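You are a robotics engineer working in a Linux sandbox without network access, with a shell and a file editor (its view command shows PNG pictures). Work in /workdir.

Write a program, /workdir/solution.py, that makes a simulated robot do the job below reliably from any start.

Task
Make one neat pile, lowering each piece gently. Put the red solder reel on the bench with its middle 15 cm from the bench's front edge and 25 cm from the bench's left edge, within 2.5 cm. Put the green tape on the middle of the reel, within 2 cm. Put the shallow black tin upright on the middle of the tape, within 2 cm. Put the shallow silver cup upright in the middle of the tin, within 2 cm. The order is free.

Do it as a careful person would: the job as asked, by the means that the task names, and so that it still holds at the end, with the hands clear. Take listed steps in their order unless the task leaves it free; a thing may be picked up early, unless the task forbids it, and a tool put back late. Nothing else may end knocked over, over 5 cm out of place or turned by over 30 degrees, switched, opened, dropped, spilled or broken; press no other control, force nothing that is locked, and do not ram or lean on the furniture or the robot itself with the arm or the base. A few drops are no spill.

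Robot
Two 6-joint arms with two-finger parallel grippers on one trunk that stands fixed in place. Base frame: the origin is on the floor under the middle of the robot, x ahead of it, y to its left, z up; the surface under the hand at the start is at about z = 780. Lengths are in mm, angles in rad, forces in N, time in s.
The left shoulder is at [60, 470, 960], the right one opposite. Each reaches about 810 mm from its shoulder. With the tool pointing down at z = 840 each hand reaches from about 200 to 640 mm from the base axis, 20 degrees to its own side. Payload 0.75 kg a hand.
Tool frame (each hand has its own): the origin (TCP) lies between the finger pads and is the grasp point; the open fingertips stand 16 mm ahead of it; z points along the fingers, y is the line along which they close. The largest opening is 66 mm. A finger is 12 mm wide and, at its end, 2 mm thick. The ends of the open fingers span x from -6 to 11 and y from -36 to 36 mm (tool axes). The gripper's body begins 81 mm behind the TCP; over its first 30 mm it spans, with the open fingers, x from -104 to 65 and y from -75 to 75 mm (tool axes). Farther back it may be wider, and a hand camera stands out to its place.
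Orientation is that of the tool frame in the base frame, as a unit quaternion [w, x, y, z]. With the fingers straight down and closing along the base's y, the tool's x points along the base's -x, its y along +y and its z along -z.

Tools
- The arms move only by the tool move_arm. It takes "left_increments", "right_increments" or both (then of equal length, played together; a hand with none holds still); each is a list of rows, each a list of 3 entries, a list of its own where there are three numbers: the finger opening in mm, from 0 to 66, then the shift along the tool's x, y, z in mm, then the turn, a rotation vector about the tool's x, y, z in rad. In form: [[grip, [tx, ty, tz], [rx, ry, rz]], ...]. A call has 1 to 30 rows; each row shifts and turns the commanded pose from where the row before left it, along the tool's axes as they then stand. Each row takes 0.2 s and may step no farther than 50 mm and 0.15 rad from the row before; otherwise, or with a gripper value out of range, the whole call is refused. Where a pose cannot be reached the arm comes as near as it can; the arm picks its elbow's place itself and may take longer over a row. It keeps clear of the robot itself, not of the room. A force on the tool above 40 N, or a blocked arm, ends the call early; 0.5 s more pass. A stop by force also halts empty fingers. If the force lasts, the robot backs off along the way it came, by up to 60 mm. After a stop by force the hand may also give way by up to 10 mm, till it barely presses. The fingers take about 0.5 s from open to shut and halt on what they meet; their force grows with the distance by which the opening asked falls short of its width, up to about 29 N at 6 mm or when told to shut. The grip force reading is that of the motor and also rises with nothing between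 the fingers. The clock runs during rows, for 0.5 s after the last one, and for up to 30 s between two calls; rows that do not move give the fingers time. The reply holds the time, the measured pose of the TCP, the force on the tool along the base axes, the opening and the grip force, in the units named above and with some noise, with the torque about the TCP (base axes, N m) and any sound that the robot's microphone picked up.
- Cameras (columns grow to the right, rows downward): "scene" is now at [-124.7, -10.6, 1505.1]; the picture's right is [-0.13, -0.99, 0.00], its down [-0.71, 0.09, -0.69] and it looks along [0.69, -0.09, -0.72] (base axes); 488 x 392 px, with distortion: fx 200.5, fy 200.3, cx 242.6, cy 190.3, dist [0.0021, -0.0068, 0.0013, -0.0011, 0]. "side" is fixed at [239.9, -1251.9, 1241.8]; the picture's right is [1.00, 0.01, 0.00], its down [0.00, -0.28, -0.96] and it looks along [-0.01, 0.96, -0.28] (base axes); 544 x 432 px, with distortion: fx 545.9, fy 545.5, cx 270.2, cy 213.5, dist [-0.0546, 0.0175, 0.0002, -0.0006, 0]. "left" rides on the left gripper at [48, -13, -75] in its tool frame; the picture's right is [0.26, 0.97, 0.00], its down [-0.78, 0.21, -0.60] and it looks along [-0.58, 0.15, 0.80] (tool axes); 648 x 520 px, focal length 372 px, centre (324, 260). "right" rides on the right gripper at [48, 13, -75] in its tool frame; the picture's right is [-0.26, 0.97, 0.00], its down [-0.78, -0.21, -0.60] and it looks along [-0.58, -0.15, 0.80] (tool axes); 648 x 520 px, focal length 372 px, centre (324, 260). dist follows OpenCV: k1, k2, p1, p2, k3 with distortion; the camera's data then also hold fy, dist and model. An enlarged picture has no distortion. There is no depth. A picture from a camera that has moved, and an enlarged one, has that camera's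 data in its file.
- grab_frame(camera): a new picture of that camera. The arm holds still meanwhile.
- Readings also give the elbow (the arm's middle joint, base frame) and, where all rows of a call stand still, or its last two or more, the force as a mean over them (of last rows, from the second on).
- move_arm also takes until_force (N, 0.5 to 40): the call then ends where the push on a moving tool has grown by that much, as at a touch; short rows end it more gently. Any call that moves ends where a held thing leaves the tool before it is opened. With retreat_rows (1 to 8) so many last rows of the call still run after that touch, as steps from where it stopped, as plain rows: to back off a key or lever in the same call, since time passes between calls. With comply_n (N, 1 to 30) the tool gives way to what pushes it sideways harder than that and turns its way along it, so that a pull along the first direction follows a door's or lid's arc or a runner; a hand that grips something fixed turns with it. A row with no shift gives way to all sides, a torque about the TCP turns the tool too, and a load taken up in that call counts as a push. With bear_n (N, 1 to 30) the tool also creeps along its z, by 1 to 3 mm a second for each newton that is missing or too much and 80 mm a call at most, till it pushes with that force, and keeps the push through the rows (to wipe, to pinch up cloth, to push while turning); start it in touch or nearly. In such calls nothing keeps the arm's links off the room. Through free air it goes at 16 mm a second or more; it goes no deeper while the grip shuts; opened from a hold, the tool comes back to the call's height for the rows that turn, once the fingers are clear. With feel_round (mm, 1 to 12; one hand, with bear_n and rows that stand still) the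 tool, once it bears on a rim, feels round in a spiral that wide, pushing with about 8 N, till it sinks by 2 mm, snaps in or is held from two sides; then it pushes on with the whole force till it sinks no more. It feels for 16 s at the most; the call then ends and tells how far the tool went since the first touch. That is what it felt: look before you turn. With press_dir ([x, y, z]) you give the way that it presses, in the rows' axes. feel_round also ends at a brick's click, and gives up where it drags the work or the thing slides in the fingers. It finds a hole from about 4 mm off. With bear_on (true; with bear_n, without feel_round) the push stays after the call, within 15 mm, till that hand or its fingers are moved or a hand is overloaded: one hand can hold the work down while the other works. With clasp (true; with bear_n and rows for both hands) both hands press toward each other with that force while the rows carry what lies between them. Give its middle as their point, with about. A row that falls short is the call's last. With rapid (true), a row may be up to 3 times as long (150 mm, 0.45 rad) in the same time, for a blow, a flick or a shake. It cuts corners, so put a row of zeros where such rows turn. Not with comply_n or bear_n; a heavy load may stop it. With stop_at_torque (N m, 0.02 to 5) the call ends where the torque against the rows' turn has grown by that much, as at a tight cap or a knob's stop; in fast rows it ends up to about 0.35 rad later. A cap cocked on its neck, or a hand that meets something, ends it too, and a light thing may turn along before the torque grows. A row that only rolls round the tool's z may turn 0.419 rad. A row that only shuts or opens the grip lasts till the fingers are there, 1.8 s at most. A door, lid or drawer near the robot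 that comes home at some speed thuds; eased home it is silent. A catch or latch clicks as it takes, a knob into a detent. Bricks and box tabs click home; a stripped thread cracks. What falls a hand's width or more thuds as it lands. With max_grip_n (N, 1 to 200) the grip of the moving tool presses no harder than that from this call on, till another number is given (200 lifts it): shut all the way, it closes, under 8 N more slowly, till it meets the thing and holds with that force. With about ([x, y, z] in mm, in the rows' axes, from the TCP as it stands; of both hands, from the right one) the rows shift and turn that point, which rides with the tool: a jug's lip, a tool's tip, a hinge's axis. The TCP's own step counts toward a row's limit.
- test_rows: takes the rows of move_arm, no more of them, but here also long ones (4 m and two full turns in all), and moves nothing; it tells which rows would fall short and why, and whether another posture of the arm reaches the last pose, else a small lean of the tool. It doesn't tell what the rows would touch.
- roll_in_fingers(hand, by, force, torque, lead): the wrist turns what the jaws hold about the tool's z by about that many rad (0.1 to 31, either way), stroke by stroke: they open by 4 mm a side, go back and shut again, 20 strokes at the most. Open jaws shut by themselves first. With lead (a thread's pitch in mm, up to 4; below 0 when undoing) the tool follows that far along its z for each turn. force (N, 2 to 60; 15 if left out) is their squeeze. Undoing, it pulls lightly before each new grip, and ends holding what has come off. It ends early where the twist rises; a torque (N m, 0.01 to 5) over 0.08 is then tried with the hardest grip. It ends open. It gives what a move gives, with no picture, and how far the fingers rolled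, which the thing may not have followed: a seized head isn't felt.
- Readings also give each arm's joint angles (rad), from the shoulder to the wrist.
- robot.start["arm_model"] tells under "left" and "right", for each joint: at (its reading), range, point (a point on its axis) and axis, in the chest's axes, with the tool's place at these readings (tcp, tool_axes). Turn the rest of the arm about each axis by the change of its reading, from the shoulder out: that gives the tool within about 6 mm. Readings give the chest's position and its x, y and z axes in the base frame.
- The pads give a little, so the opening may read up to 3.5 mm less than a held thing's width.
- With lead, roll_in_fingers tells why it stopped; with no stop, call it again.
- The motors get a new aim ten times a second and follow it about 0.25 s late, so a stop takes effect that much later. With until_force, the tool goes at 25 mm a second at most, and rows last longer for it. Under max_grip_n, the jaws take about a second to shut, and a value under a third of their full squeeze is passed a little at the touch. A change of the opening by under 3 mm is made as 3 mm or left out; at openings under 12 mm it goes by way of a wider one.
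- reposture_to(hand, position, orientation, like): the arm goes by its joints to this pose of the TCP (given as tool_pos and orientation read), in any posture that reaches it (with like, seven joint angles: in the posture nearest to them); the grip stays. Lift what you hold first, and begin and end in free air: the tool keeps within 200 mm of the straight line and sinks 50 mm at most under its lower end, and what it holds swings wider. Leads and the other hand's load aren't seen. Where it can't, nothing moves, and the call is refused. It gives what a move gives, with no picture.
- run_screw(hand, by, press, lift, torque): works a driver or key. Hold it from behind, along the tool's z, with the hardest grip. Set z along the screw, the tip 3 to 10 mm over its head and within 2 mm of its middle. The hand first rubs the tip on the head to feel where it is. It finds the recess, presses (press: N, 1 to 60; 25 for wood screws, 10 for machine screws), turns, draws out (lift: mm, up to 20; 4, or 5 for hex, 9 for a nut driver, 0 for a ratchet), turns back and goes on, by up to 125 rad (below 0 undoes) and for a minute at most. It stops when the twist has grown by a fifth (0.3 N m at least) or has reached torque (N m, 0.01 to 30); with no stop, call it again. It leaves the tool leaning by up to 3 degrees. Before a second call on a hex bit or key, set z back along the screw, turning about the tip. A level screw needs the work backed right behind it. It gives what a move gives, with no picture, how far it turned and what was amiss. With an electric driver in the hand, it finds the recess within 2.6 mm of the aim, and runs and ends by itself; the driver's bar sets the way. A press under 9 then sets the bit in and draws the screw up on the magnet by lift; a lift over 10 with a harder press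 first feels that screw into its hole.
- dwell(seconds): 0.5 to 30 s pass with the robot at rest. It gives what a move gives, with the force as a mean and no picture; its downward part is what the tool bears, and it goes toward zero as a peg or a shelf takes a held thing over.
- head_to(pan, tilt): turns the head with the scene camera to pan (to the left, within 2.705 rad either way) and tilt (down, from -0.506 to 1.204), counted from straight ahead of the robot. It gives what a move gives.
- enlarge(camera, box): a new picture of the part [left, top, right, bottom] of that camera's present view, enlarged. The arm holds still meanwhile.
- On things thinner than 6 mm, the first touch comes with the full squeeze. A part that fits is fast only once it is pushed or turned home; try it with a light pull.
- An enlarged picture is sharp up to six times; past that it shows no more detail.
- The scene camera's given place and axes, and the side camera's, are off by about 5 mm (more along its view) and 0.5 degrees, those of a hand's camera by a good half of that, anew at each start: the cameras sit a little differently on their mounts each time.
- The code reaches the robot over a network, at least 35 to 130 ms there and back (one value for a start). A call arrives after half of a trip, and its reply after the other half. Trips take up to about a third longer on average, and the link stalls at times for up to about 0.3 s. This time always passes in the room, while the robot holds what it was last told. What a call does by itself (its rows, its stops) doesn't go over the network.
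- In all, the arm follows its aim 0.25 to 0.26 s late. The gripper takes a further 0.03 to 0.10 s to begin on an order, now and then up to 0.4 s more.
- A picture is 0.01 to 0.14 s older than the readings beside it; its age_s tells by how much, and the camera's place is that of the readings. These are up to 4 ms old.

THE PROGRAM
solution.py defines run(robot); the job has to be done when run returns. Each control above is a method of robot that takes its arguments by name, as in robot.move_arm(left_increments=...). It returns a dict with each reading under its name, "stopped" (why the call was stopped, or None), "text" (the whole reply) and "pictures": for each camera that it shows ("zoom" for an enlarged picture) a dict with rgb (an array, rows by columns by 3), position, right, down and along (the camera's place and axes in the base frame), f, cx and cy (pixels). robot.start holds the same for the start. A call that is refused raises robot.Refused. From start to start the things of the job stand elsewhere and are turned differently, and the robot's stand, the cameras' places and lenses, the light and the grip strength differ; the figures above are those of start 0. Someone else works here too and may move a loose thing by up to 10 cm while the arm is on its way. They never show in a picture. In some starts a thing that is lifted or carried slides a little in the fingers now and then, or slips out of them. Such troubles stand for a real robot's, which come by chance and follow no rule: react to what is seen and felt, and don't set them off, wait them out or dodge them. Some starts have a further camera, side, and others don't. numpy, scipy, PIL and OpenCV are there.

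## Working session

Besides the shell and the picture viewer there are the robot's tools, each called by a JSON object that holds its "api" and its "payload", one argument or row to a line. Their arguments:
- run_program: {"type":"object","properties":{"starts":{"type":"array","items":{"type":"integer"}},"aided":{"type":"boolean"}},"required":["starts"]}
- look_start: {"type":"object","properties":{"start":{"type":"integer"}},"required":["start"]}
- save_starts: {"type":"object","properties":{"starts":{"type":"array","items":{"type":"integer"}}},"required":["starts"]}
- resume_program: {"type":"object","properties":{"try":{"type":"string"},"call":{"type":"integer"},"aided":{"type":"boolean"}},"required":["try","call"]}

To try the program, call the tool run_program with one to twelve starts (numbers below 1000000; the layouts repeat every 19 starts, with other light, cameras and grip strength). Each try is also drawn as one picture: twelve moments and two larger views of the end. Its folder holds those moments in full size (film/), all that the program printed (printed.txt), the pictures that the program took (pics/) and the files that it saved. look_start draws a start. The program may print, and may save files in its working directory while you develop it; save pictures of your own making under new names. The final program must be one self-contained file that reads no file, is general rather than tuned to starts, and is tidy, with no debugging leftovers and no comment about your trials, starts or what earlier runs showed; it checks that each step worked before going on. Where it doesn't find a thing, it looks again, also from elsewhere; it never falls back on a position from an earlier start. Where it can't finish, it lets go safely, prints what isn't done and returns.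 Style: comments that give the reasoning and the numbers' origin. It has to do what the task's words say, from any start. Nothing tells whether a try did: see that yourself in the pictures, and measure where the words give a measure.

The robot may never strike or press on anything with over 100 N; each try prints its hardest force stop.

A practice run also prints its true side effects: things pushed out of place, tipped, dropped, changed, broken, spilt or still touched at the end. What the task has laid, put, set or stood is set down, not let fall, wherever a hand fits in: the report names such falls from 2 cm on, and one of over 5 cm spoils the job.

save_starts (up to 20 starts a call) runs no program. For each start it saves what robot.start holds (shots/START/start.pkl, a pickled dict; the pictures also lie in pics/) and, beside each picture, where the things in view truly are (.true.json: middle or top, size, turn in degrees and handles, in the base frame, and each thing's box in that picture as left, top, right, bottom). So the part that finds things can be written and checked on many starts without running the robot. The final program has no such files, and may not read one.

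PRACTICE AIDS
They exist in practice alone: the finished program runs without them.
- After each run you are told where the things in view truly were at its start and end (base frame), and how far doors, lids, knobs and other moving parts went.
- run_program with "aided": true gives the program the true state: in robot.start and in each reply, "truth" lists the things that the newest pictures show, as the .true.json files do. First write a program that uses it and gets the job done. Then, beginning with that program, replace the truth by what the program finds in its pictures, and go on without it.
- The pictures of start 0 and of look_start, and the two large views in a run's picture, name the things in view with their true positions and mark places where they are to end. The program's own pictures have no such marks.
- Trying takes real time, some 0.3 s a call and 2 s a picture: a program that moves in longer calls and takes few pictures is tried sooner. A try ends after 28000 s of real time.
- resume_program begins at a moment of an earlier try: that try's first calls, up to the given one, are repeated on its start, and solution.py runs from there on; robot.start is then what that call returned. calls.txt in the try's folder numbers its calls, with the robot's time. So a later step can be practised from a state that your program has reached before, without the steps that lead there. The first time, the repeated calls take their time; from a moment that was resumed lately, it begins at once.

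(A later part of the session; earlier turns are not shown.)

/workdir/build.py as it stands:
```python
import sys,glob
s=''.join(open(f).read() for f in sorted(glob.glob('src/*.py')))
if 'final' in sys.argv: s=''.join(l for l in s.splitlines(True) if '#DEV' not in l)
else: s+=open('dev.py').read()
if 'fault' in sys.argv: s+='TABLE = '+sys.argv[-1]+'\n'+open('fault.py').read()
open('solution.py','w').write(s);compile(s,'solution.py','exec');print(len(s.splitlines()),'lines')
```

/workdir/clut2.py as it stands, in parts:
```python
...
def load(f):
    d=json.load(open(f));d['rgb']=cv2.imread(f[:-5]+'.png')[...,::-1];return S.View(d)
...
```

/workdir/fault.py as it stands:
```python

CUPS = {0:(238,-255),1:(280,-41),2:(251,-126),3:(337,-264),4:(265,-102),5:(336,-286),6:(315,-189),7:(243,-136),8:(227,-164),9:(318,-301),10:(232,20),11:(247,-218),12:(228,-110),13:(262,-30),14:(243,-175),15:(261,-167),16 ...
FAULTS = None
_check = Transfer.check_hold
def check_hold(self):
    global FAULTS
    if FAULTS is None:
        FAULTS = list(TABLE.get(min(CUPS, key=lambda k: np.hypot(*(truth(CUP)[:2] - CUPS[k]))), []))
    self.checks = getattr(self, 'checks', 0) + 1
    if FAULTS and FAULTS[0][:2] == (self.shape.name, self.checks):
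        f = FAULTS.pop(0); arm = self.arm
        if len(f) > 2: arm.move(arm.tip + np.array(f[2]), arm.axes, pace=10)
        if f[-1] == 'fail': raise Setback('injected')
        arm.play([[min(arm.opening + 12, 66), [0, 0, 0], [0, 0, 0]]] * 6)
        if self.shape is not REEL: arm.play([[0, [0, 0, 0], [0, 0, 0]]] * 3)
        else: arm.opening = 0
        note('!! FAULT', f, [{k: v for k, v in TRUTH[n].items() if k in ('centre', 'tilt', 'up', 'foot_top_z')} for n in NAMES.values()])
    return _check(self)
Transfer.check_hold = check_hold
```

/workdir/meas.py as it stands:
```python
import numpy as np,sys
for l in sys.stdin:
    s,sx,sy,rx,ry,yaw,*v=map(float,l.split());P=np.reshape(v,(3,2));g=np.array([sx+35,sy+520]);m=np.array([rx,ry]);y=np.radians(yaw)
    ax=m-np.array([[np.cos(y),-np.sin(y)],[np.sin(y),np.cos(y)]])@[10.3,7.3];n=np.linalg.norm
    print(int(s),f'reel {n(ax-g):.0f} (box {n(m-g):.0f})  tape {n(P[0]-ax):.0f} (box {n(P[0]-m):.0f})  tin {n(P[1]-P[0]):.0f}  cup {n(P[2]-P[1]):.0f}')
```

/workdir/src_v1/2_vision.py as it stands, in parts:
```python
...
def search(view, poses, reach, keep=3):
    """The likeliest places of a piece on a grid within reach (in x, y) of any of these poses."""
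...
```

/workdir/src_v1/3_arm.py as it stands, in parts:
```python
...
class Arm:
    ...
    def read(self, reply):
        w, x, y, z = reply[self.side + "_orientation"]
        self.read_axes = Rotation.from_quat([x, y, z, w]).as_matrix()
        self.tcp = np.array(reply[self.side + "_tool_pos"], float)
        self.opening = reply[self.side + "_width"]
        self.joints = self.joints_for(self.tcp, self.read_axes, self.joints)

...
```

View /workdir/pics/held119.png

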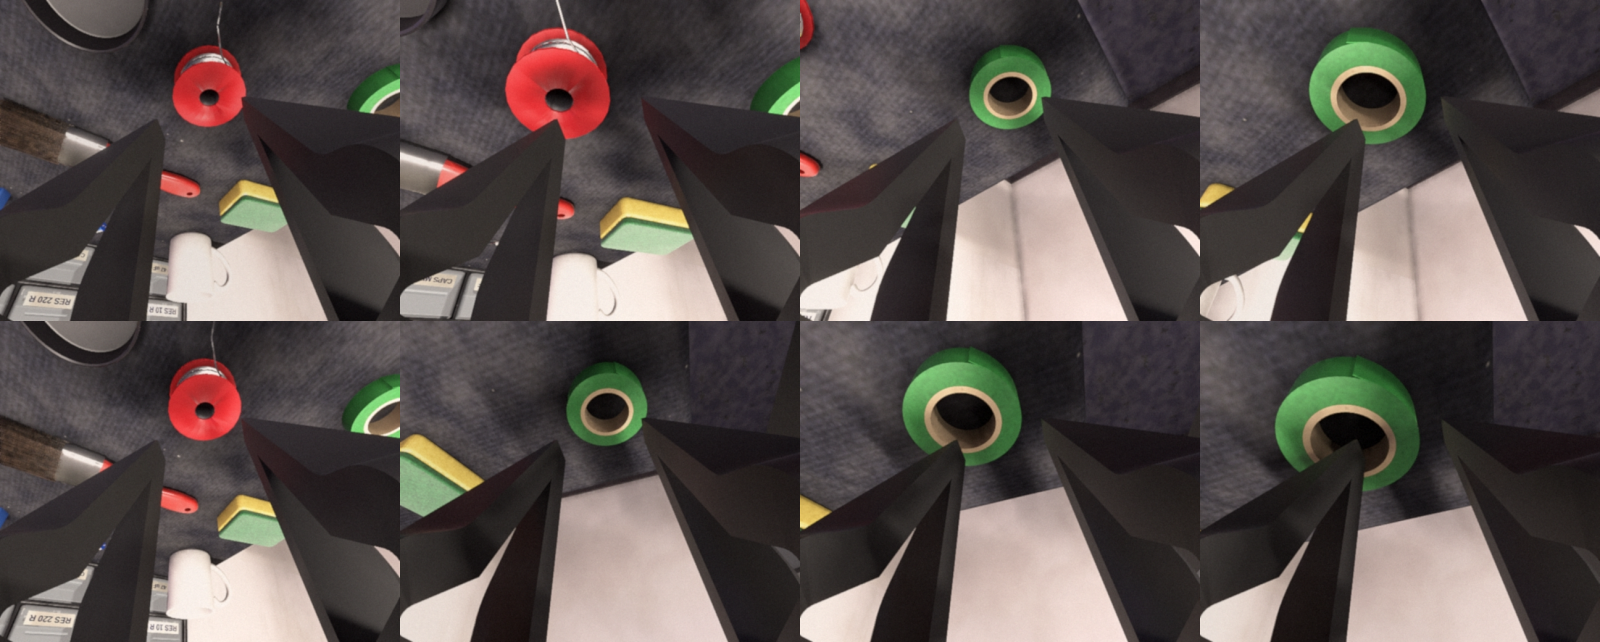

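{"api": "run_program", "payload": {
  "starts": [129,130,131,132,133,134,135,136,137]
}}

```text
start 129: the program ran to its end; ended at 324 s after 230 calls; force stops 0; side effects: none; picture: runs/021_start129/film.png
truly, at the start (base frame, mm): reel of solder wire middle [369.0, 169.0, 794.0], turned -94.0 degrees; bench front strip top [315.0, -500.0, 780.0], turned -90.0 degrees; insulating tape middle [246.0, 99.0, 789.0], turned 96.0 degrees; black parts tin middle [381.0, -142.0, 791.0], turned -109.0 degrees; tip cleaner cup middle [261.0, -167.0, 791.0], turned 19.0 degrees; sponge middle [460.0, 190.0, 796.0]; pliers middle [497.0, -239.0, 788.0], turned -106.0 degrees; dusting brush middle [487.0, -10.0, 788.0], turned -89.0 degrees; mug middle [625.0, 205.0, 827.0], turned 110.0 degrees; flux brush middle [585.0, -250.0, 788.0], turned -77.0 degrees; blown glass fuse middle [620.0, 50.0, 783.0], turned -50.0 degrees; bulged brown capacitor middle [648.0, 94.0, 789.0], turned -130.0 degrees; glass fuse middle [616.0, 0.0, 783.0], turned -70.0 degrees; block battery middle [635.0, -115.0, 804.0], turned -55.0 degrees; ceramic fuse middle [612.0, -50.0, 783.0], turned -90.0 degrees; green penlight cell middle [490.0, -420.0, 787.0], turned -66.0 degrees
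truly, at the end (base frame, mm): reel of solder wire middle [352.0, 7.0, 794.0], turned -108.0 degrees; bench front strip top [315.0, -500.0, 780.0], turned -90.0 degrees; insulating tape middle [348.0, 19.0, 817.0], turned 56.0 degrees; black parts tin middle [343.0, 24.0, 838.0], turned -70.0 degrees; tip cleaner cup middle [343.0, 25.0, 842.0], turned 46.0 degrees; white penlight cell middle [498.0, -482.0, 787.0], turned -138.0 degrees; green penlight cell middle [490.0, -420.0, 787.0], turned -66.0 degrees; sponge middle [460.0, 190.0, 796.0]; cross screwdriver middle [575.0, -465.0, 795.0], turned -107.0 degrees; green timing board middle [530.0, -660.0, 785.0], turned -90.0 degrees; pliers middle [497.0, -239.0, 788.0], turned -106.0 degrees; mug middle [625.0, 205.0, 827.0], turned 110.0 degrees; cement resistor middle [500.0, -770.0, 784.0], turned -20.0 degrees; flux brush middle [585.0, -250.0, 788.0], turned -77.0 degrees; desk fan vanes middle [728.0, -300.0, 1045.0], turned to 0.0 degrees (shut 0.0, open 180.0)
truly, parts that move: desk fan vanes turns from 0 (shut) to 180 (open) degrees: 0 at the start, 0 to 0 on the way, 0 at the end
Starting over with the tin: the tin has slid too far in the fingers.
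The pile stands at its place.

start 130: the program ran to its end; ended at 286 s after 190 calls; force stops 0; side effects: none; picture: runs/021_start130/film.png
truly, at the start (base frame, mm): reel of solder wire middle [400.0, 11.0, 794.0], turned -85.0 degrees; bench front strip top [365.0, -600.0, 780.0], turned -90.0 degrees; insulating tape middle [284.0, 53.0, 789.0], turned 167.0 degrees; black parts tin middle [423.0, -231.0, 791.0], turned -176.0 degrees; tip cleaner cup middle [301.0, -125.0, 791.0], turned -178.0 degrees; sponge middle [510.0, 90.0, 796.0]; dusting brush middle [537.0, -110.0, 788.0], turned -89.0 degrees; pliers middle [547.0, -339.0, 788.0], turned -106.0 degrees; mug middle [675.0, 105.0, 827.0], turned 110.0 degrees; flux brush middle [635.0, -350.0, 788.0], turned -77.0 degrees; blown glass fuse middle [670.0, -50.0, 783.0], turned -50.0 degrees; ceramic fuse middle [662.0, -150.0, 783.0], turned -90.0 degrees; block battery middle [685.0, -215.0, 804.0], turned -55.0 degrees; bulged brown capacitor middle [698.0, -6.0, 789.0], turned -130.0 degrees; glass fuse middle [666.0, -100.0, 783.0], turned -70.0 degrees; big black capacitor middle [702.0, -144.0, 791.0], turned -70.0 degrees
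truly, at the end (base frame, mm): reel of solder wire middle [400.0, -91.0, 794.0], turned -115.0 degrees; bench front strip top [365.0, -600.0, 780.0], turned -90.0 degrees; insulating tape middle [398.0, -78.0, 817.0], turned 155.0 degrees; black parts tin middle [395.0, -70.0, 838.0], turned -156.0 degrees; tip cleaner cup middle [396.0, -71.0, 842.0], turned 178.0 degrees; green penlight cell middle [540.0, -520.0, 787.0], turned -66.0 degrees; white penlight cell middle [548.0, -582.0, 787.0], turned -138.0 degrees; pliers middle [547.0, -339.0, 788.0], turned -106.0 degrees; sponge middle [510.0, 90.0, 796.0]; cross screwdriver middle [625.0, -565.0, 795.0], turned -107.0 degrees; flux brush middle [635.0, -350.0, 788.0], turned -77.0 degrees; green timing board middle [580.0, -760.0, 785.0], turned -90.0 degrees
truly, parts that move: top drawer chest drawer slides from 0 (shut) to 315 (open) mm: 0 at the start, 0 to 0 on the way, 0 at the end
The pile stands at its place.

start 131: the program ran to its end; ended at 323 s after 224 calls; force stops 0; side effects: none; picture: runs/021_start131/film.png
truly, at the start (base frame, mm): reel of solder wire middle [377.0, 60.0, 794.0], turned -90.0 degrees; bench front strip top [315.0, -550.0, 780.0], turned -90.0 degrees; insulating tape middle [255.0, 102.0, 789.0], turned -137.0 degrees; black parts tin middle [384.0, -263.0, 791.0], turned 32.0 degrees; tip cleaner cup middle [268.0, -188.0, 791.0], turned -148.0 degrees; pliers middle [497.0, -289.0, 788.0], turned -106.0 degrees; flux brush middle [585.0, -300.0, 788.0], turned -77.0 degrees; desk fan vanes middle [728.0, -350.0, 1045.0], turned to 0.0 degrees (shut 0.0, open 180.0); green penlight cell middle [490.0, -470.0, 787.0], turned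 -66.0 degrees; desk fan speed dial middle [700.0, -350.0, 827.0], turned to 0.0 degrees (shut 0.0, open 120.0); white penlight cell middle [498.0, -532.0, 787.0], turned -138.0 degrees; cross screwdriver middle [575.0, -515.0, 795.0], turned -107.0 degrees; block battery middle [635.0, -165.0, 804.0], turned -55.0 degrees; sponge middle [460.0, 140.0, 796.0]; desk fan middle [770.0, -350.0, 979.0], turned -90.0 degrees; dusting brush middle [487.0, -60.0, 788.0], turned -89.0 degrees
truly, at the end (base frame, mm): reel of solder wire middle [356.0, -43.0, 794.0], turned -98.0 degrees; bench front strip top [315.0, -550.0, 780.0], turned -90.0 degrees; insulating tape middle [349.0, -33.0, 817.0], turned -179.0 degrees; black parts tin middle [348.0, -31.0, 838.0], turned 58.0 degrees; tip cleaner cup middle [346.0, -31.0, 842.0], turned -120.0 degrees; green penlight cell middle [490.0, -470.0, 787.0], turned -66.0 degrees; white penlight cell middle [498.0, -532.0, 787.0], turned -138.0 degrees; sponge middle [460.0, 140.0, 796.0]; cross screwdriver middle [575.0, -515.0, 795.0], turned -107.0 degrees; pliers middle [497.0, -289.0, 788.0], turned -106.0 degrees; green timing board middle [530.0, -710.0, 785.0], turned -90.0 degrees; flux brush middle [585.0, -300.0, 788.0], turned -77.0 degrees; mug middle [625.0, 155.0, 827.0], turned 110.0 degrees; desk fan vanes middle [728.0, -350.0, 1045.0], turned to 0.0 degrees (shut 0.0, open 180.0); desk fan speed dial middle [700.0, -350.0, 827.0], turned to 0.0 degrees (shut 0.0, open 120.0); cement resistor middle [500.0, -820.0, 784.0], turned -20.0 degrees
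truly, parts that move: desk fan vanes turns from 0 (shut) to 180 (open) degrees: 0 at the start, 0 to 0 on the way, 0 at the end; desk fan speed dial turns from 0 (shut) to 120 (open) degrees: 0 at the start, 0 to 0 on the way, 0 at the end
Starting over with the cup: the right arm stopped in row 9 (right hand): the held thing left the tool; the commanded pose is now the measured one.
The pile stands at its place.

start 132: the program ran to its end; ended at 340 s after 223 calls; force stops 0; side effects: none; picture: runs/021_start132/film.png
truly, at the start (base frame, mm): reel of solder wire middle [398.0, 24.0, 794.0], turned -159.0 degrees; bench front strip top [315.0, -550.0, 780.0], turned -90.0 degrees; insulating tape middle [269.0, 118.0, 789.0], turned -87.0 degrees; black parts tin middle [400.0, -222.0, 791.0], turned 177.0 degrees; tip cleaner cup middle [240.0, -195.0, 791.0], turned 26.0 degrees; dusting brush middle [487.0, -60.0, 788.0], turned -89.0 degrees; pliers middle [497.0, -289.0, 788.0], turned -106.0 degrees; sponge middle [460.0, 140.0, 796.0]; flux brush middle [585.0, -300.0, 788.0], turned -77.0 degrees; block battery middle [635.0, -165.0, 804.0], turned -55.0 degrees; ceramic fuse middle [612.0, -100.0, 783.0], turned -90.0 degrees; glass fuse middle [616.0, -50.0, 783.0], turned -70.0 degrees; big black capacitor middle [652.0, -94.0, 791.0], turned -70.0 degrees; dark blue capacitor middle [642.0, -56.0, 788.0], turned 25.0 degrees; mug middle [625.0, 155.0, 827.0], turned 110.0 degrees; green penlight cell middle [490.0, -470.0, 787.0], turned -66.0 degrees
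truly, at the end (base frame, mm): reel of solder wire middle [343.0, -36.0, 794.0], turned -158.0 degrees; bench front strip top [315.0, -550.0, 780.0], turned -90.0 degrees; insulating tape middle [351.0, -28.0, 817.0], turned -111.0 degrees; black parts tin middle [351.0, -27.0, 838.0], turned -160.0 degrees; tip cleaner cup middle [349.0, -28.0, 842.0], turned 68.0 degrees; green penlight cell middle [490.0, -470.0, 787.0], turned -66.0 degrees; white penlight cell middle [498.0, -532.0, 787.0], turned -138.0 degrees; sponge middle [460.0, 140.0, 796.0]; cross screwdriver middle [575.0, -515.0, 795.0], turned -107.0 degrees; pliers middle [497.0, -289.0, 788.0], turned -106.0 degrees; green timing board middle [530.0, -710.0, 785.0], turned -90.0 degrees; flux brush middle [585.0, -300.0, 788.0], turned -77.0 degrees; mug middle [625.0, 155.0, 827.0], turned 110.0 degrees; desk fan vanes middle [728.0, -350.0, 1045.0], turned to 0.0 degrees (shut 0.0, open 180.0); desk fan speed dial middle [700.0, -350.0, 827.0], turned to 0.0 degrees (shut 0.0, open 120.0); cement resistor middle [500.0, -820.0, 784.0], turned -20.0 degrees
truly, parts that move: desk fan vanes turns from 0 (shut) to 180 (open) degrees: 0 at the start, 0 to 0 on the way, 0 at the end; desk fan speed dial turns from 0 (shut) to 120 (open) degrees: 0 at the start, 0 to 0 on the way, 0 at the end; second drawer chest drawer slides from 0 (shut) to 315 (open) mm: 0 at the start, 0 to 0 on the way, 0 at the end
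Starting over with the reel: the reel is not where it was seen.
The pile stands at its place.

start 133: the program ran to its end; ended at 375 s after 255 calls; force stops 0; side effects: none; picture: runs/021_start133/film.png
truly, at the start (base frame, mm): reel of solder wire middle [356.0, 24.0, 794.0], turned 8.0 degrees; bench front strip top [315.0, -600.0, 780.0], turned -90.0 degrees; insulating tape middle [244.0, 44.0, 789.0], turned -100.0 degrees; black parts tin middle [340.0, -335.0, 791.0], turned -73.0 degrees; tip cleaner cup middle [238.0, -255.0, 791.0], turned 58.0 degrees; sponge middle [460.0, 90.0, 796.0]; dusting brush middle [487.0, -110.0, 788.0], turned -89.0 degrees; pliers middle [497.0, -339.0, 788.0], turned -106.0 degrees; green penlight cell middle [490.0, -520.0, 787.0], turned -66.0 degrees; white penlight cell middle [498.0, -582.0, 787.0], turned -138.0 degrees; flux brush middle [585.0, -350.0, 788.0], turned -77.0 degrees; desk fan vanes middle [728.0, -400.0, 1045.0], turned to 0.0 degrees (shut 0.0, open 180.0); cross screwdriver middle [575.0, -565.0, 795.0], turned -107.0 degrees; blown glass fuse middle [620.0, -50.0, 783.0], turned -50.0 degrees; glass fuse middle [616.0, -100.0, 783.0], turned -70.0 degrees; mug middle [625.0, 105.0, 827.0], turned 110.0 degrees
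truly, at the end (base frame, mm): reel of solder wire middle [362.0, -72.0, 794.0], turned 1.0 degrees; bench front strip top [315.0, -600.0, 780.0], turned -90.0 degrees; insulating tape middle [353.0, -78.0, 817.0], turned -117.0 degrees; black parts tin middle [352.0, -76.0, 838.0], turned -48.0 degrees; tip cleaner cup middle [351.0, -76.0, 842.0], turned 91.0 degrees; green penlight cell middle [490.0, -520.0, 787.0], turned -66.0 degrees; white penlight cell middle [498.0, -582.0, 787.0], turned -138.0 degrees; pliers middle [497.0, -339.0, 788.0], turned -106.0 degrees; cross screwdriver middle [575.0, -565.0, 795.0], turned -107.0 degrees; sponge middle [460.0, 90.0, 796.0]; flux brush middle [585.0, -350.0, 788.0], turned -77.0 degrees; desk fan vanes middle [728.0, -400.0, 1045.0], turned to 0.0 degrees (shut 0.0, open 180.0); green timing board middle [530.0, -760.0, 785.0], turned -90.0 degrees; desk fan speed dial middle [700.0, -400.0, 827.0], turned to 0.0 degrees (shut 0.0, open 120.0); mug middle [625.0, 105.0, 827.0], turned 110.0 degrees
truly, parts that move: desk fan vanes turns from 0 (shut) to 180 (open) degrees: 0 at the start, 0 to 0 on the way, 0 at the end; desk fan speed dial turns from 0 (shut) to 120 (open) degrees: 0 at the start, 0 to 0 on the way, 0 at the end; top drawer chest drawer slides from 0 (shut) to 315 (open) mm: 0 at the start, 0 to 0 on the way, 0 at the end
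Starting over with the cup: the right hand is held back.
The pile stands at its place.

start 134: the program ran to its end; ended at 284 s after 190 calls; force stops 0; side effects: none; picture: runs/021_start134/film.png
truly, at the start (base frame, mm): reel of solder wire middle [402.0, 79.0, 794.0], turned -113.0 degrees; bench front strip top [365.0, -550.0, 780.0], turned -90.0 degrees; insulating tape middle [282.0, 75.0, 789.0], turned -11.0 degrees; black parts tin middle [387.0, -193.0, 791.0], turned 90.0 degrees; tip cleaner cup middle [280.0, -41.0, 791.0], turned -66.0 degrees; sponge middle [510.0, 140.0, 796.0]; dusting brush middle [537.0, -60.0, 788.0], turned -89.0 degrees; pliers middle [547.0, -289.0, 788.0], turned -106.0 degrees
truly, at the end (base frame, mm): reel of solder wire middle [393.0, -43.0, 794.0], turned -122.0 degrees; bench front strip top [365.0, -550.0, 780.0], turned -90.0 degrees; insulating tape middle [393.0, -36.0, 817.0], turned -7.0 degrees; black parts tin middle [392.0, -37.0, 838.0], turned 101.0 degrees; tip cleaner cup middle [390.0, -36.0, 842.0], turned -79.0 degrees; green penlight cell middle [540.0, -470.0, 787.0], turned -66.0 degrees; white penlight cell middle [548.0, -532.0, 787.0], turned -138.0 degrees; sponge middle [510.0, 140.0, 796.0]; pliers middle [547.0, -289.0, 788.0], turned -106.0 degrees; cross screwdriver middle [625.0, -515.0, 795.0], turned -107.0 degrees; green timing board middle [580.0, -710.0, 785.0], turned -90.0 degrees; flux brush middle [635.0, -300.0, 788.0], turned -77.0 degrees
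truly, parts that move: top drawer chest drawer slides from 0 (shut) to 315 (open) mm: 0 at the start, 0 to 0 on the way, 0 at the end; second drawer chest drawer slides from 0 (shut) to 315 (open) mm: 0 at the start, 0 to 0 on the way, 0 at the end
The pile stands at its place.

start 135: the program ran to its end; ended at 383 s after 266 calls; force stops 0; side effects: none; picture: runs/021_start135/film.png
truly, at the start (base frame, mm): reel of solder wire middle [377.0, 110.0, 794.0], turned -90.0 degrees; bench front strip top [315.0, -500.0, 780.0], turned -90.0 degrees; insulating tape middle [284.0, 144.0, 789.0], turned 57.0 degrees; black parts tin middle [357.0, -184.0, 791.0], turned -130.0 degrees; tip cleaner cup middle [251.0, -126.0, 791.0], turned -63.0 degrees; sponge middle [460.0, 190.0, 796.0]; dusting brush middle [487.0, -10.0, 788.0], turned -89.0 degrees; pliers middle [497.0, -239.0, 788.0], turned -106.0 degrees; flux brush middle [585.0, -250.0, 788.0], turned -77.0 degrees; ceramic fuse middle [612.0, -50.0, 783.0], turned -90.0 degrees; block battery middle [635.0, -115.0, 804.0], turned -55.0 degrees; mug middle [625.0, 205.0, 827.0], turned 110.0 degrees; glass fuse middle [616.0, 0.0, 783.0], turned -70.0 degrees; blown glass fuse middle [620.0, 50.0, 783.0], turned -50.0 degrees; big black capacitor middle [652.0, -44.0, 791.0], turned -70.0 degrees; dark blue capacitor middle [642.0, -5.0, 788.0], turned 25.0 degrees
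truly, at the end (base frame, mm): reel of solder wire middle [360.0, 10.0, 794.0], turned -90.0 degrees; bench front strip top [315.0, -500.0, 780.0], turned -90.0 degrees; insulating tape middle [353.0, 19.0, 817.0], turned 79.0 degrees; black parts tin middle [345.0, 20.0, 838.0], turned -121.0 degrees; tip cleaner cup middle [346.0, 18.0, 842.0], turned -45.0 degrees; white penlight cell middle [498.0, -482.0, 787.0], turned -138.0 degrees; green penlight cell middle [490.0, -420.0, 787.0], turned -66.0 degrees; sponge middle [460.0, 190.0, 796.0]; cross screwdriver middle [575.0, -465.0, 795.0], turned -107.0 degrees; green timing board middle [530.0, -660.0, 785.0], turned -90.0 degrees; pliers middle [497.0, -239.0, 788.0], turned -106.0 degrees; mug middle [625.0, 205.0, 827.0], turned 110.0 degrees; cement resistor middle [500.0, -770.0, 784.0], turned -20.0 degrees; flux brush middle [585.0, -250.0, 788.0], turned -77.0 degrees; desk fan vanes middle [728.0, -300.0, 1045.0], turned to 0.0 degrees (shut 0.0, open 180.0)
truly, parts that move: desk fan vanes turns from 0 (shut) to 180 (open) degrees: 0 at the start, 0 to 0 on the way, 0 at the end; desk fan speed dial turns from 0 (shut) to 120 (open) degrees: 0 at the start, 0 to 0 on the way, 0 at the end; top drawer chest drawer slides from 0 (shut) to 315 (open) mm: 0 at the start, 0 to 0 on the way, 0 at the end; second drawer chest drawer slides from 0 (shut) to 315 (open) mm: 0 at the start, 0 to 0 on the way, 0 at the end
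Starting over with the tape: the reel is not where it was seen.
Starting over with the cup: the right arm stopped in row 7 (right hand): the held thing left the tool; the commanded pose is now the measured one.
The pile stands at its place.

start 136: the program ran to its end; ended at 329 s after 227 calls; force stops 2, the hardest at 40 N; side effects: none; picture: runs/021_start136/film.png
truly, at the start (base frame, mm): reel of solder wire middle [427.0, 60.0, 794.0], turned -90.0 degrees; bench front strip top [365.0, -550.0, 780.0], turned -90.0 degrees; insulating tape middle [297.0, 94.0, 789.0], turned 147.0 degrees; black parts tin middle [439.0, -221.0, 791.0], turned 10.0 degrees; tip cleaner cup middle [337.0, -264.0, 791.0], turned 3.0 degrees; pliers middle [547.0, -289.0, 788.0], turned -106.0 degrees; dusting brush middle [537.0, -60.0, 788.0], turned -89.0 degrees; flux brush middle [635.0, -300.0, 788.0], turned -77.0 degrees; sponge middle [510.0, 140.0, 796.0]; green penlight cell middle [540.0, -470.0, 787.0], turned -66.0 degrees; block battery middle [685.0, -165.0, 804.0], turned -55.0 degrees; ceramic fuse middle [662.0, -100.0, 783.0], turned -90.0 degrees; glass fuse middle [666.0, -50.0, 783.0], turned -70.0 degrees; big black capacitor middle [702.0, -94.0, 791.0], turned -70.0 degrees; dark blue capacitor middle [692.0, -56.0, 788.0], turned 25.0 degrees; white penlight cell middle [548.0, -532.0, 787.0], turned -138.0 degrees
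truly, at the end (base frame, mm): reel of solder wire middle [398.0, -41.0, 794.0], turned -108.0 degrees; bench front strip top [365.0, -550.0, 780.0], turned -90.0 degrees; insulating tape middle [395.0, -29.0, 817.0], turned 153.0 degrees; black parts tin middle [397.0, -26.0, 838.0], turned 25.0 degrees; tip cleaner cup middle [398.0, -25.0, 842.0], turned 15.0 degrees; green penlight cell middle [540.0, -470.0, 787.0], turned -66.0 degrees; white penlight cell middle [548.0, -532.0, 787.0], turned -138.0 degrees; sponge middle [510.0, 140.0, 796.0]; pliers middle [547.0, -289.0, 788.0], turned -106.0 degrees; cross screwdriver middle [625.0, -515.0, 795.0], turned -107.0 degrees; green timing board middle [580.0, -710.0, 785.0], turned -90.0 degrees; flux brush middle [635.0, -300.0, 788.0], turned -77.0 degrees
truly, parts that move: top drawer chest drawer slides from 0 (shut) to 315 (open) mm: 0 at the start, 0 to 0 on the way, 0 at the end
Starting over with the reel: the left arm stopped in row 3 (left hand): the force on the tool passed its limit at 40 N (the readings are from after the stop); the commanded pose is now the measured one.
The pile stands at its place.

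start 137: the program ran to its end; ended at 307 s after 195 calls; force stops 0; side effects: none; picture: runs/021_start137/film.png
truly, at the start (base frame, mm): reel of solder wire middle [377.0, 60.0, 794.0], turned -90.0 degrees; bench front strip top [315.0, -550.0, 780.0], turned -90.0 degrees; insulating tape middle [273.0, 115.0, 789.0], turned 52.0 degrees; black parts tin middle [370.0, -207.0, 791.0], turned 22.0 degrees; tip cleaner cup middle [265.0, -102.0, 791.0], turned 92.0 degrees; sponge middle [460.0, 140.0, 796.0]; pliers middle [497.0, -289.0, 788.0], turned -106.0 degrees; dusting brush middle [487.0, -60.0, 788.0], turned -89.0 degrees; flux brush middle [585.0, -300.0, 788.0], turned -77.0 degrees; mug middle [625.0, 155.0, 827.0], turned 110.0 degrees; block battery middle [635.0, -165.0, 804.0], turned -55.0 degrees; ceramic fuse middle [612.0, -100.0, 783.0], turned -90.0 degrees; green penlight cell middle [490.0, -470.0, 787.0], turned -66.0 degrees; blown glass fuse middle [620.0, 0.0, 783.0], turned -50.0 degrees; desk fan vanes middle [728.0, -350.0, 1045.0], turned to 0.0 degrees (shut 0.0, open 180.0); bulged brown capacitor middle [648.0, 44.0, 789.0], turned -130.0 degrees
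truly, at the end (base frame, mm): reel of solder wire middle [355.0, -43.0, 794.0], turned -98.0 degrees; bench front strip top [315.0, -550.0, 780.0], turned -90.0 degrees; insulating tape middle [350.0, -33.0, 817.0], turned 35.0 degrees; black parts tin middle [347.0, -29.0, 838.0], turned 37.0 degrees; tip cleaner cup middle [345.0, -28.0, 842.0], turned 107.0 degrees; green penlight cell middle [490.0, -470.0, 787.0], turned -66.0 degrees; white penlight cell middle [498.0, -532.0, 787.0], turned -138.0 degrees; sponge middle [460.0, 140.0, 796.0]; cross screwdriver middle [575.0, -515.0, 795.0], turned -107.0 degrees; pliers middle [497.0, -289.0, 788.0], turned -106.0 degrees; green timing board middle [530.0, -710.0, 785.0], turned -90.0 degrees; flux brush middle [585.0, -300.0, 788.0], turned -77.0 degrees; mug middle [625.0, 155.0, 827.0], turned 110.0 degrees; desk fan vanes middle [728.0, -350.0, 1045.0], turned to 0.0 degrees (shut 0.0, open 180.0); desk fan speed dial middle [700.0, -350.0, 827.0], turned to 0.0 degrees (shut 0.0, open 120.0); cement resistor middle [500.0, -820.0, 784.0], turned -20.0 degrees
truly, parts that move: desk fan vanes turns from 0 (shut) to 180 (open) degrees: 0 at the start, 0 to 0 on the way, 0 at the end; desk fan speed dial turns from 0 (shut) to 120 (open) degrees: 0 at the start, 0 to 0 on the way, 0 at the end
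The pile stands at its place.
```

```bash
cd /workdir && python3 meas.py <<E
129 315 -500 352 7 -108 348 19 343 24 343 25
130 365 -600 400 -91 -115 398 -78 395 -70 396 -71
131 315 -550 356 -43 -98 349 -33 348 -31 346 -31
132 315 -550 343 -36 -158 351 -28 351 -27 349 -28
133 315 -600 362 -72 1 353 -78 352 -76 351 -76
134 365 -550 393 -43 -122 393 -36 392 -37 390 -36
135 315 -500 360 10 -90 353 19 345 20 346 18
136 365 -550 398 -41 -108 395 -29 397 -26 398 -25
137 315 -550 355 -43 -98 350 -33 347 -29 345 -28
E
python3 build.py
```

```text
129 reel 2 (box 13)  tape 0 (box 13)  tin 7  cup 1
130 reel 3 (box 11)  tape 1 (box 13)  tin 9  cup 1
131 reel 2 (box 14)  tape 2 (box 12)  tin 2  cup 2
132 reel 5 (box 9)  tape 3 (box 11)  tin 1  cup 2
133 reel 2 (box 14)  tape 2 (box 11)  tin 2  cup 1
134 reel 8 (box 15)  tape 6 (box 7)  tin 1  cup 2
135 reel 3 (box 14)  tape 1 (box 11)  tin 8  cup 2
136 reel 6 (box 11)  tape 1 (box 12)  tin 4  cup 1
137 reel 2 (box 14)  tape 1 (box 11)  tin 5  cup 2
1305 lines
```

{"api": "run_program", "payload": {
  "starts": [136,133,119],
  "aided": true
}}

```text
start 136: the program ran to its end; ended at 281 s after 195 calls; force stops 0; side effects: none; picture: runs/022_start136/film.png
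truly, at the start (base frame, mm): reel of solder wire middle [427.0, 60.0, 794.0], turned -90.0 degrees; bench front strip top [365.0, -550.0, 780.0], turned -90.0 degrees; insulating tape middle [297.0, 94.0, 789.0], turned 147.0 degrees; black parts tin middle [439.0, -221.0, 791.0], turned 10.0 degrees; tip cleaner cup middle [337.0, -264.0, 791.0], turned 3.0 degrees; pliers middle [547.0, -289.0, 788.0], turned -106.0 degrees; dusting brush middle [537.0, -60.0, 788.0], turned -89.0 degrees; flux brush middle [635.0, -300.0, 788.0], turned -77.0 degrees; sponge middle [510.0, 140.0, 796.0]; green penlight cell middle [540.0, -470.0, 787.0], turned -66.0 degrees; block battery middle [685.0, -165.0, 804.0], turned -55.0 degrees; ceramic fuse middle [662.0, -100.0, 783.0], turned -90.0 degrees; glass fuse middle [666.0, -50.0, 783.0], turned -70.0 degrees; big black capacitor middle [702.0, -94.0, 791.0], turned -70.0 degrees; dark blue capacitor middle [692.0, -56.0, 788.0], turned 25.0 degrees; white penlight cell middle [548.0, -532.0, 787.0], turned -138.0 degrees
truly, at the end (base frame, mm): reel of solder wire middle [401.0, -41.0, 794.0], turned -98.0 degrees; bench front strip top [365.0, -550.0, 780.0], turned -90.0 degrees; insulating tape middle [396.0, -32.0, 817.0], turned 153.0 degrees; black parts tin middle [397.0, -30.0, 838.0], turned 26.0 degrees; tip cleaner cup middle [397.0, -29.0, 842.0], turned 18.0 degrees; green penlight cell middle [540.0, -470.0, 787.0], turned -66.0 degrees; white penlight cell middle [548.0, -532.0, 787.0], turned -138.0 degrees; sponge middle [510.0, 140.0, 796.0]; pliers middle [547.0, -289.0, 788.0], turned -106.0 degrees; cross screwdriver middle [625.0, -515.0, 795.0], turned -107.0 degrees; green timing board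 middle [580.0, -710.0, 785.0], turned -90.0 degrees; flux brush middle [635.0, -300.0, 788.0], turned -77.0 degrees; mug middle [675.0, 155.0, 827.0], turned 110.0 degrees
truly, parts that move: top drawer chest drawer slides from 0 (shut) to 315 (open) mm: 0 at the start, 0 to 0 on the way, 0 at the end
The pile stands at its place.

start 133: the program ran to its end; ended at 316 s after 225 calls; force stops 0; side effects: none; picture: runs/022_start133/film.png
truly, at the start (base frame, mm): reel of solder wire middle [356.0, 24.0, 794.0], turned 8.0 degrees; bench front strip top [315.0, -600.0, 780.0], turned -90.0 degrees; insulating tape middle [244.0, 44.0, 789.0], turned -100.0 degrees; black parts tin middle [340.0, -335.0, 791.0], turned -73.0 degrees; tip cleaner cup middle [238.0, -255.0, 791.0], turned 58.0 degrees; sponge middle [460.0, 90.0, 796.0]; dusting brush middle [487.0, -110.0, 788.0], turned -89.0 degrees; pliers middle [497.0, -339.0, 788.0], turned -106.0 degrees; green penlight cell middle [490.0, -520.0, 787.0], turned -66.0 degrees; white penlight cell middle [498.0, -582.0, 787.0], turned -138.0 degrees; flux brush middle [585.0, -350.0, 788.0], turned -77.0 degrees; desk fan vanes middle [728.0, -400.0, 1045.0], turned to 0.0 degrees (shut 0.0, open 180.0); cross screwdriver middle [575.0, -565.0, 795.0], turned -107.0 degrees; blown glass fuse middle [620.0, -50.0, 783.0], turned -50.0 degrees; glass fuse middle [616.0, -100.0, 783.0], turned -70.0 degrees; mug middle [625.0, 105.0, 827.0], turned 110.0 degrees
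truly, at the end (base frame, mm): reel of solder wire middle [364.0, -74.0, 794.0], turned 1.0 degrees; bench front strip top [315.0, -600.0, 780.0], turned -90.0 degrees; insulating tape middle [357.0, -80.0, 817.0], turned -115.0 degrees; black parts tin middle [356.0, -80.0, 838.0], turned -43.0 degrees; tip cleaner cup middle [356.0, -81.0, 842.0], turned 109.0 degrees; green penlight cell middle [490.0, -520.0, 787.0], turned -66.0 degrees; white penlight cell middle [498.0, -582.0, 787.0], turned -138.0 degrees; pliers middle [497.0, -339.0, 788.0], turned -106.0 degrees; cross screwdriver middle [575.0, -565.0, 795.0], turned -107.0 degrees; sponge middle [460.0, 90.0, 796.0]; flux brush middle [585.0, -350.0, 788.0], turned -77.0 degrees; desk fan vanes middle [728.0, -400.0, 1045.0], turned to 0.0 degrees (shut 0.0, open 180.0); green timing board middle [530.0, -760.0, 785.0], turned -90.0 degrees; desk fan speed dial middle [700.0, -400.0, 827.0], turned to 0.0 degrees (shut 0.0, open 120.0); mug middle [625.0, 105.0, 827.0], turned 110.0 degrees
truly, parts that move: desk fan vanes turns from 0 (shut) to 180 (open) degrees: 0 at the start, 0 to 0 on the way, 0 at the end; desk fan speed dial turns from 0 (shut) to 120 (open) degrees: 0 at the start, 0 to 0 on the way, 0 at the end; second drawer chest drawer slides from 0 (shut) to 315 (open) mm: 0 at the start, 0 to 0 on the way, 0 at the end; top drawer chest drawer slides from 0 (shut) to 315 (open) mm: 0 at the start, 0 to 0 on the way, 0 at the end
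The pile stands at its place.

start 119: the program ran to its end; ended at 324 s after 225 calls; force stops 0; side effects: none; picture: runs/022_start119/film.png
truly, at the start (base frame, mm): reel of solder wire middle [446.0, -54.0, 794.0], turned 170.0 degrees; bench front strip top [365.0, -600.0, 780.0], turned -90.0 degrees; insulating tape middle [322.0, 66.0, 789.0], turned -29.0 degrees; black parts tin middle [386.0, -179.0, 791.0], turned -104.0 degrees; tip cleaner cup middle [336.0, -286.0, 791.0], turned 58.0 degrees; sponge middle [510.0, 90.0, 796.0]; pliers middle [547.0, -339.0, 788.0], turned -106.0 degrees; dusting brush middle [537.0, -110.0, 788.0], turned -89.0 degrees; flux brush middle [635.0, -350.0, 788.0], turned -77.0 degrees; mug middle [675.0, 105.0, 827.0], turned 110.0 degrees; ceramic fuse middle [662.0, -150.0, 783.0], turned -90.0 degrees; block battery middle [685.0, -215.0, 804.0], turned -55.0 degrees; green penlight cell middle [540.0, -520.0, 787.0], turned -66.0 degrees; blown glass fuse middle [670.0, -50.0, 783.0], turned -50.0 degrees; glass fuse middle [666.0, -100.0, 783.0], turned -70.0 degrees; bulged brown capacitor middle [698.0, -6.0, 789.0], turned -130.0 degrees
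truly, at the end (base frame, mm): reel of solder wire middle [391.0, -83.0, 794.0], turned 168.0 degrees; bench front strip top [365.0, -600.0, 780.0], turned -90.0 degrees; insulating tape middle [404.0, -76.0, 817.0], turned -48.0 degrees; black parts tin middle [403.0, -74.0, 838.0], turned -98.0 degrees; tip cleaner cup middle [403.0, -72.0, 842.0], turned 73.0 degrees; green penlight cell middle [540.0, -520.0, 787.0], turned -66.0 degrees; white penlight cell middle [548.0, -582.0, 787.0], turned -138.0 degrees; pliers middle [547.0, -339.0, 788.0], turned -106.0 degrees; sponge middle [510.0, 90.0, 796.0]; cross screwdriver middle [625.0, -565.0, 795.0], turned -107.0 degrees; flux brush middle [635.0, -350.0, 788.0], turned -77.0 degrees; green timing board middle [580.0, -760.0, 785.0], turned -90.0 degrees
truly, parts that move: top drawer chest drawer slides from 0 (shut) to 315 (open) mm: 0 at the start, 0 to 0 on the way, 0 at the end
Starting over with the reel: the reel is not where it was seen.
The pile stands at its place.
```

```bash
cd /workdir && cp final_v2.py solution.py; sed -n 34,100p runs/021_start136/calls.txt | tr '\n' ';' | cut -c1-2200; echo; ls runs/021_start136/pics | grep png | sed -n 20,48p | tr '\n' ' '; echo; grep -h "MOVE\|settle\|lower\|leg" runs/022_start136/notes.txt | head -24 | cut -c1-120; python3 - <<'E'
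import pickle,numpy as np
for s in (136,133,119):
    L=[e for e in pickle.load(open(f'runs/022_start{s}/log.pkl','rb')) if e[0]=='call' and e[2]=='move_arm']
    F=[(round(float(np.linalg.norm(e[4][k.split('_')[0]+'_contact_force']))),e[1],k[0]) for e in L for k in e[3]]
    print(s,sorted(F)[-8:])
E
```

```text
34 57.5 s test_rows;35 61.3 s move_arm;36 61.3 s grab_frame;37 63.3 s move_arm;38 63.4 s grab_frame;39 65.3 s move_arm;40 65.4 s grab_frame;41 68.2 s move_arm;42 68.2 s grab_frame;43 69.6 s move_arm;44 71.0 s move_arm;45 72.7 s move_arm;46 74.3 s move_arm;47 74.3 s grab_frame;48 77.3 s move_arm;49 77.3 s grab_frame;50 80.1 s move_arm;51 81.4 s move_arm;52 82.4 s move_arm;53 83.5 s move_arm;54 84.9 s move_arm;55 86.0 s move_arm;56 87.0 s move_arm;57 88.1 s move_arm;58 89.5 s move_arm;59 92.5 s move_arm;60 95.3 s move_arm;61 96.3 s move_arm;62 98.0 s move_arm;63 100.0 s move_arm;64 100.0 s grab_frame;65 102.5 s move_arm;66 105.8 s move_arm;67 105.9 s enlarge;68 106.1 s enlarge;69 106.4 s enlarge;70 106.6 s enlarge;71 106.8 s enlarge;72 107.2 s test_rows;73 111.0 s move_arm;74 111.1 s grab_frame;75 113.3 s move_arm;76 113.3 s grab_frame;77 115.5 s move_arm;78 115.6 s grab_frame;79 118.3 s move_arm;80 119.7 s move_arm;81 119.7 s grab_frame;82 121.0 s move_arm;83 122.3 s move_arm;84 124.1 s move_arm;85 125.7 s move_arm;86 125.7 s grab_frame;87 129.0 s move_arm;88 129.0 s grab_frame;89 131.4 s move_arm;90 132.8 s move_arm;91 133.9 s move_arm;92 135.1 s move_arm;93 136.6 s move_arm;94 138.0 s move_arm;95 139.6 s move_arm;96 140.5 s move_arm;97 141.7 s move_arm;98 143.7 s move_arm;99 145.6 s move_arm;100 145.7 s grab_frame;

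029_right.png 034_left.png 036_zoom.png 038_zoom.png 039_zoom.png 040_zoom.png 041_zoom.png 045_left.png 047_left.png 049_left.png 052_left.png 058_left.png 060_left.png 079_left.png 083_zoom.png 084_zoom.png 085_zoom.png 086_zoom.png 087_zoom.png 090_left.png 093_left.png 095_left.png 099_left.png 104_left.png 107_left.png 121_left.png 124_zoom.png 125_zoom.png 126_zoom.png 
[34|55s] MOVE reel left swivel 0.0 lean 0.2 side -1 cost 14.47 rank 0 to [400.1 -28.1 780. ]
[39|66s]   settle 0 [ 0.4 -1.7  1.4]
[41|67s]   settle 0 [-0.2 -0.7  0.3]
[42|70s]   settle 0 [0.9 0.1 1. ]
[47|76s]   settle 1 [-0.2  1.2 -3.6]
[48|76s]   leg 0 19 780.0
[51|80s]   settle 0 [ 0.8 -0.6  2.1]
[52|82s]   lower 7.5 [0.2 0.  8.1] true [394.2 -28.8 789. ]
[53|83s]   lower 5.0 [-0.  -0.1  5.3] true [394.2 -28.8 786. ]
[54|84s]   lower 2.5 [-0.2  1.3  2. ] true [394.2 -26.8 782. ]
[55|86s]   lower 0.0 [ 0.6 -0.3  0.4] true [395.2 -28.8 781. ]
[56|87s]   lower -2.5 [ 0.5 -0.9 -1. ] true [394.2 -28.8 780. ]
[57|89s]   lower -5.0 [ 0.7 -1.  -1.1] true [394.2 -28.8 780. ]
[58|90s]   lower -7.5 [ 1.2 -1.9 -0.9] true [395.2 -29.8 780. ]
[71|103s] MOVE tape left swivel 0.0 lean 0.3 side 1 cost 13.0 rank 0 to [399.3 -29.4 808. ]
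[80|120s]   settle 0 [ 0.1 -0.2  1.6]
[83|124s]   settle 1 [-1.6  1.  -0.3]
[87|128s]   settle 0 [-1.   1.4 -3.7]
[88|128s]   leg 0 9 780.0
[90|133s]   leg 9 19 812.0
[94|139s]   settle 0 [ 0.5 -1.3 -1.5]
[95|140s]   lower 2.5 [ 0.4  1.2 -0.1] true [395. -29. 808.]
[96|141s]   lower 0.0 [ 0.3 -0.7  1.4] true [395. -31. 810.]
[97|143s]   lower -2.5 [ 0.  -0.7 -0.6] true [394. -31. 808.]
136 [(26, 96, 'l'), (27, 133, 'r'), (27, 135, 'r'), (27, 136, 'r'), (27, 169, 'r'), (28, 92, 'l'), (29, 49, 'l'), (29, 95, 'l')]
133 [(22, 117, 'r'), (23, 47, 'r'), (23, 201, 'r'), (24, 45, 'r'), (24, 104, 'r'), (25, 43, 'r'), (25, 98, 'r'), (25, 100, 'r')]
119 [(21, 189, 'r'), (21, 211, 'r'), (22, 110, 'r'), (23, 72, 'r'), (23, 99, 'r'), (23, 205, 'r'), (24, 45, 'r'), (24, 108, 'r')]
```

```bash
cd /workdir && cat > low.py <<'E'
import pickle,numpy as np,re,sys,glob
np.set_printoptions(suppress=True,precision=0,linewidth=200)
for run in sorted(sum([glob.glob(f'runs/{p}_*') for p in sys.argv[1:]],[])):
    C={e[1]:e for e in pickle.load(open(run+'/log.pkl','rb')) if e[0]=='call'}
    row=[];head=''
    for l in open(run+'/notes.txt').read().splitlines()+['[0|0s] MOVE x x x x x x']:
        n=int(l[1:].split('|')[0])
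        if ' MOVE ' in l:
            if row: print(run[5:],head,' | '.join(row))
            w=l.split();head=' '.join([w[2],w[3][0],w[7]]);side=w[3];row=[]
        if ' lower ' in l and 'cup' not in head:
            aim=float(l.split()[2]);h=float(re.search(r'lower \S+ \[([^\]]+)\]',l)[1].split()[2]);F=np.array(C[n][4][side+'_contact_force'])
            row.append(f"{aim:.0f}:{h:.0f} {np.linalg.norm(F):.0f}/{F[2]:.0f}")
E
python3 low.py 022 019
```

```text
019_start106 reel l 0.1 8:6 3/2 | 5:4 4/1 | 2:4 22/-4 | 0:0 9/6 | -2:0 25/1 | -5:0 8/7
019_start106 tape r 0.0 2:3 20/2 | 0:-0 5/4 | -2:-0 10/10 | -5:-0 10/10 | -8:-1 17/13
019_start106 tin r 0.0 2:2 5/4 | 0:2 9/2 | -2:1 4/4 | -5:-2 9/3 | -8:-2 22/2
019_start107 reel r 0.3 8:8 9/2 | 5:4 3/3 | 2:2 4/4 | 0:0 6/6 | -2:0 8/8 | -5:-0 11/10 | -8:-0 14/14
019_start107 tape r 0.0 2:2 5/4 | 0:0 4/4 | -2:-0 7/7 | -5:-1 12/10 | -8:-1 19/17
019_start107 tin r 0.0 2:3 9/2 | 0:0 5/4 | -2:-2 7/6 | -5:-3 11/9 | -8:-3 11/10 | -10:-3 18/14
019_start111 reel l 0.4 8:8 6/3 | 5:5 23/3 | 2:5 5/2 | 0:2 4/3 | -2:1 24/4 | -5:1 11/6
019_start111 tape r 0.1 2:2 19/3 | 0:-0 7/6 | -2:-0 10/10 | -5:-0 12/12 | -8:-1 15/14
019_start111 tin r 0.0 2:2 7/5 | 0:0 12/2 | -2:-2 7/6 | -5:-2 14/5 | -8:-3 13/10 | -10:-4 13/9
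019_start113 reel l 0.1 8:6 20/-0 | 5:5 7/2 | 2:3 3/2 | 0:1 24/1 | -2:0 6/6 | -5:0 11/10
019_start113 reel l 0.1 8:7 29/-6 | 5:3 8/2 | 2:4 27/-1 | 0:0 5/4 | -2:0 9/9 | -5:0 10/10
019_start113 tape l 0.1 2:-0 26/-2 | 0:-0 12/-2 | -2:-0 25/2 | -5:-1 23/13 | -8:-1 25/14
019_start113 tin r 0.0 2:2 7/5 | 0:1 20/0 | -2:-0 25/1 | -5:-1 20/14 | -8:-1 16/15
022_start119 reel r 0.0 8:10 3/2 | 5:9 13/1 | 2:3 11/-0 | 0:3 3/2 | -2:0 11/2 | -5:0 9/8
022_start119 tape r 0.2 2:1 5/4 | 0:1 4/-0 | -2:-1 7/7 | -5:-1 12/9 | -8:-1 14/12
022_start119 tin r 0.0 2:5 9/-1 | 0:1 5/4 | -2:-3 11/7 | -5:-3 8/5 | -8:-3 16/12 | -10:-3 12/12
022_start133 reel r 0.1 8:6 6/3 | 5:4 20/0 | 2:1 17/2 | 0:1 15/4 | -2:1 11/9 | -5:1 14/13
022_start133 tape r 0.0 2:2 3/3 | 0:-1 8/6 | -2:-1 11/10 | -5:-1 18/10 | -8:-1 19/16
022_start133 tin r 0.0 2:3 5/5 | 0:1 5/5 | -2:-0 13/9 | -5:-0 14/12 | -8:-1 16/14
022_start136 reel l 0.2 8:8 5/3 | 5:5 5/2 | 2:2 6/1 | 0:0 26/0 | -2:-1 6/4 | -5:-1 20/9 | -8:-1 9/8
022_start136 tape l 0.3 2:-0 29/-4 | 0:1 26/1 | -2:-1 10/7 | -5:-1 9/9 | -8:-1 15/7
022_start136 tin r 0.1 2:3 27/-4 | 0:1 8/3 | -2:-0 12/8 | -5:-0 13/9 | -8:-1 9/9
```

```bash
cd /workdir && cat > solution.py <<'E'
def run(robot):
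    s=robot.start
    print({k:s[k] for k in ('stopped','left_tool_pos','left_contact_force','left_width') if k in s})
    r=robot.grab_frame(camera='left')
    print([(t['name'],t['centre'],t.get('foot_top_z')) for t in r.get('truth',[]) if 'reel' in t['name']])
E
```

```text
(no output)
```

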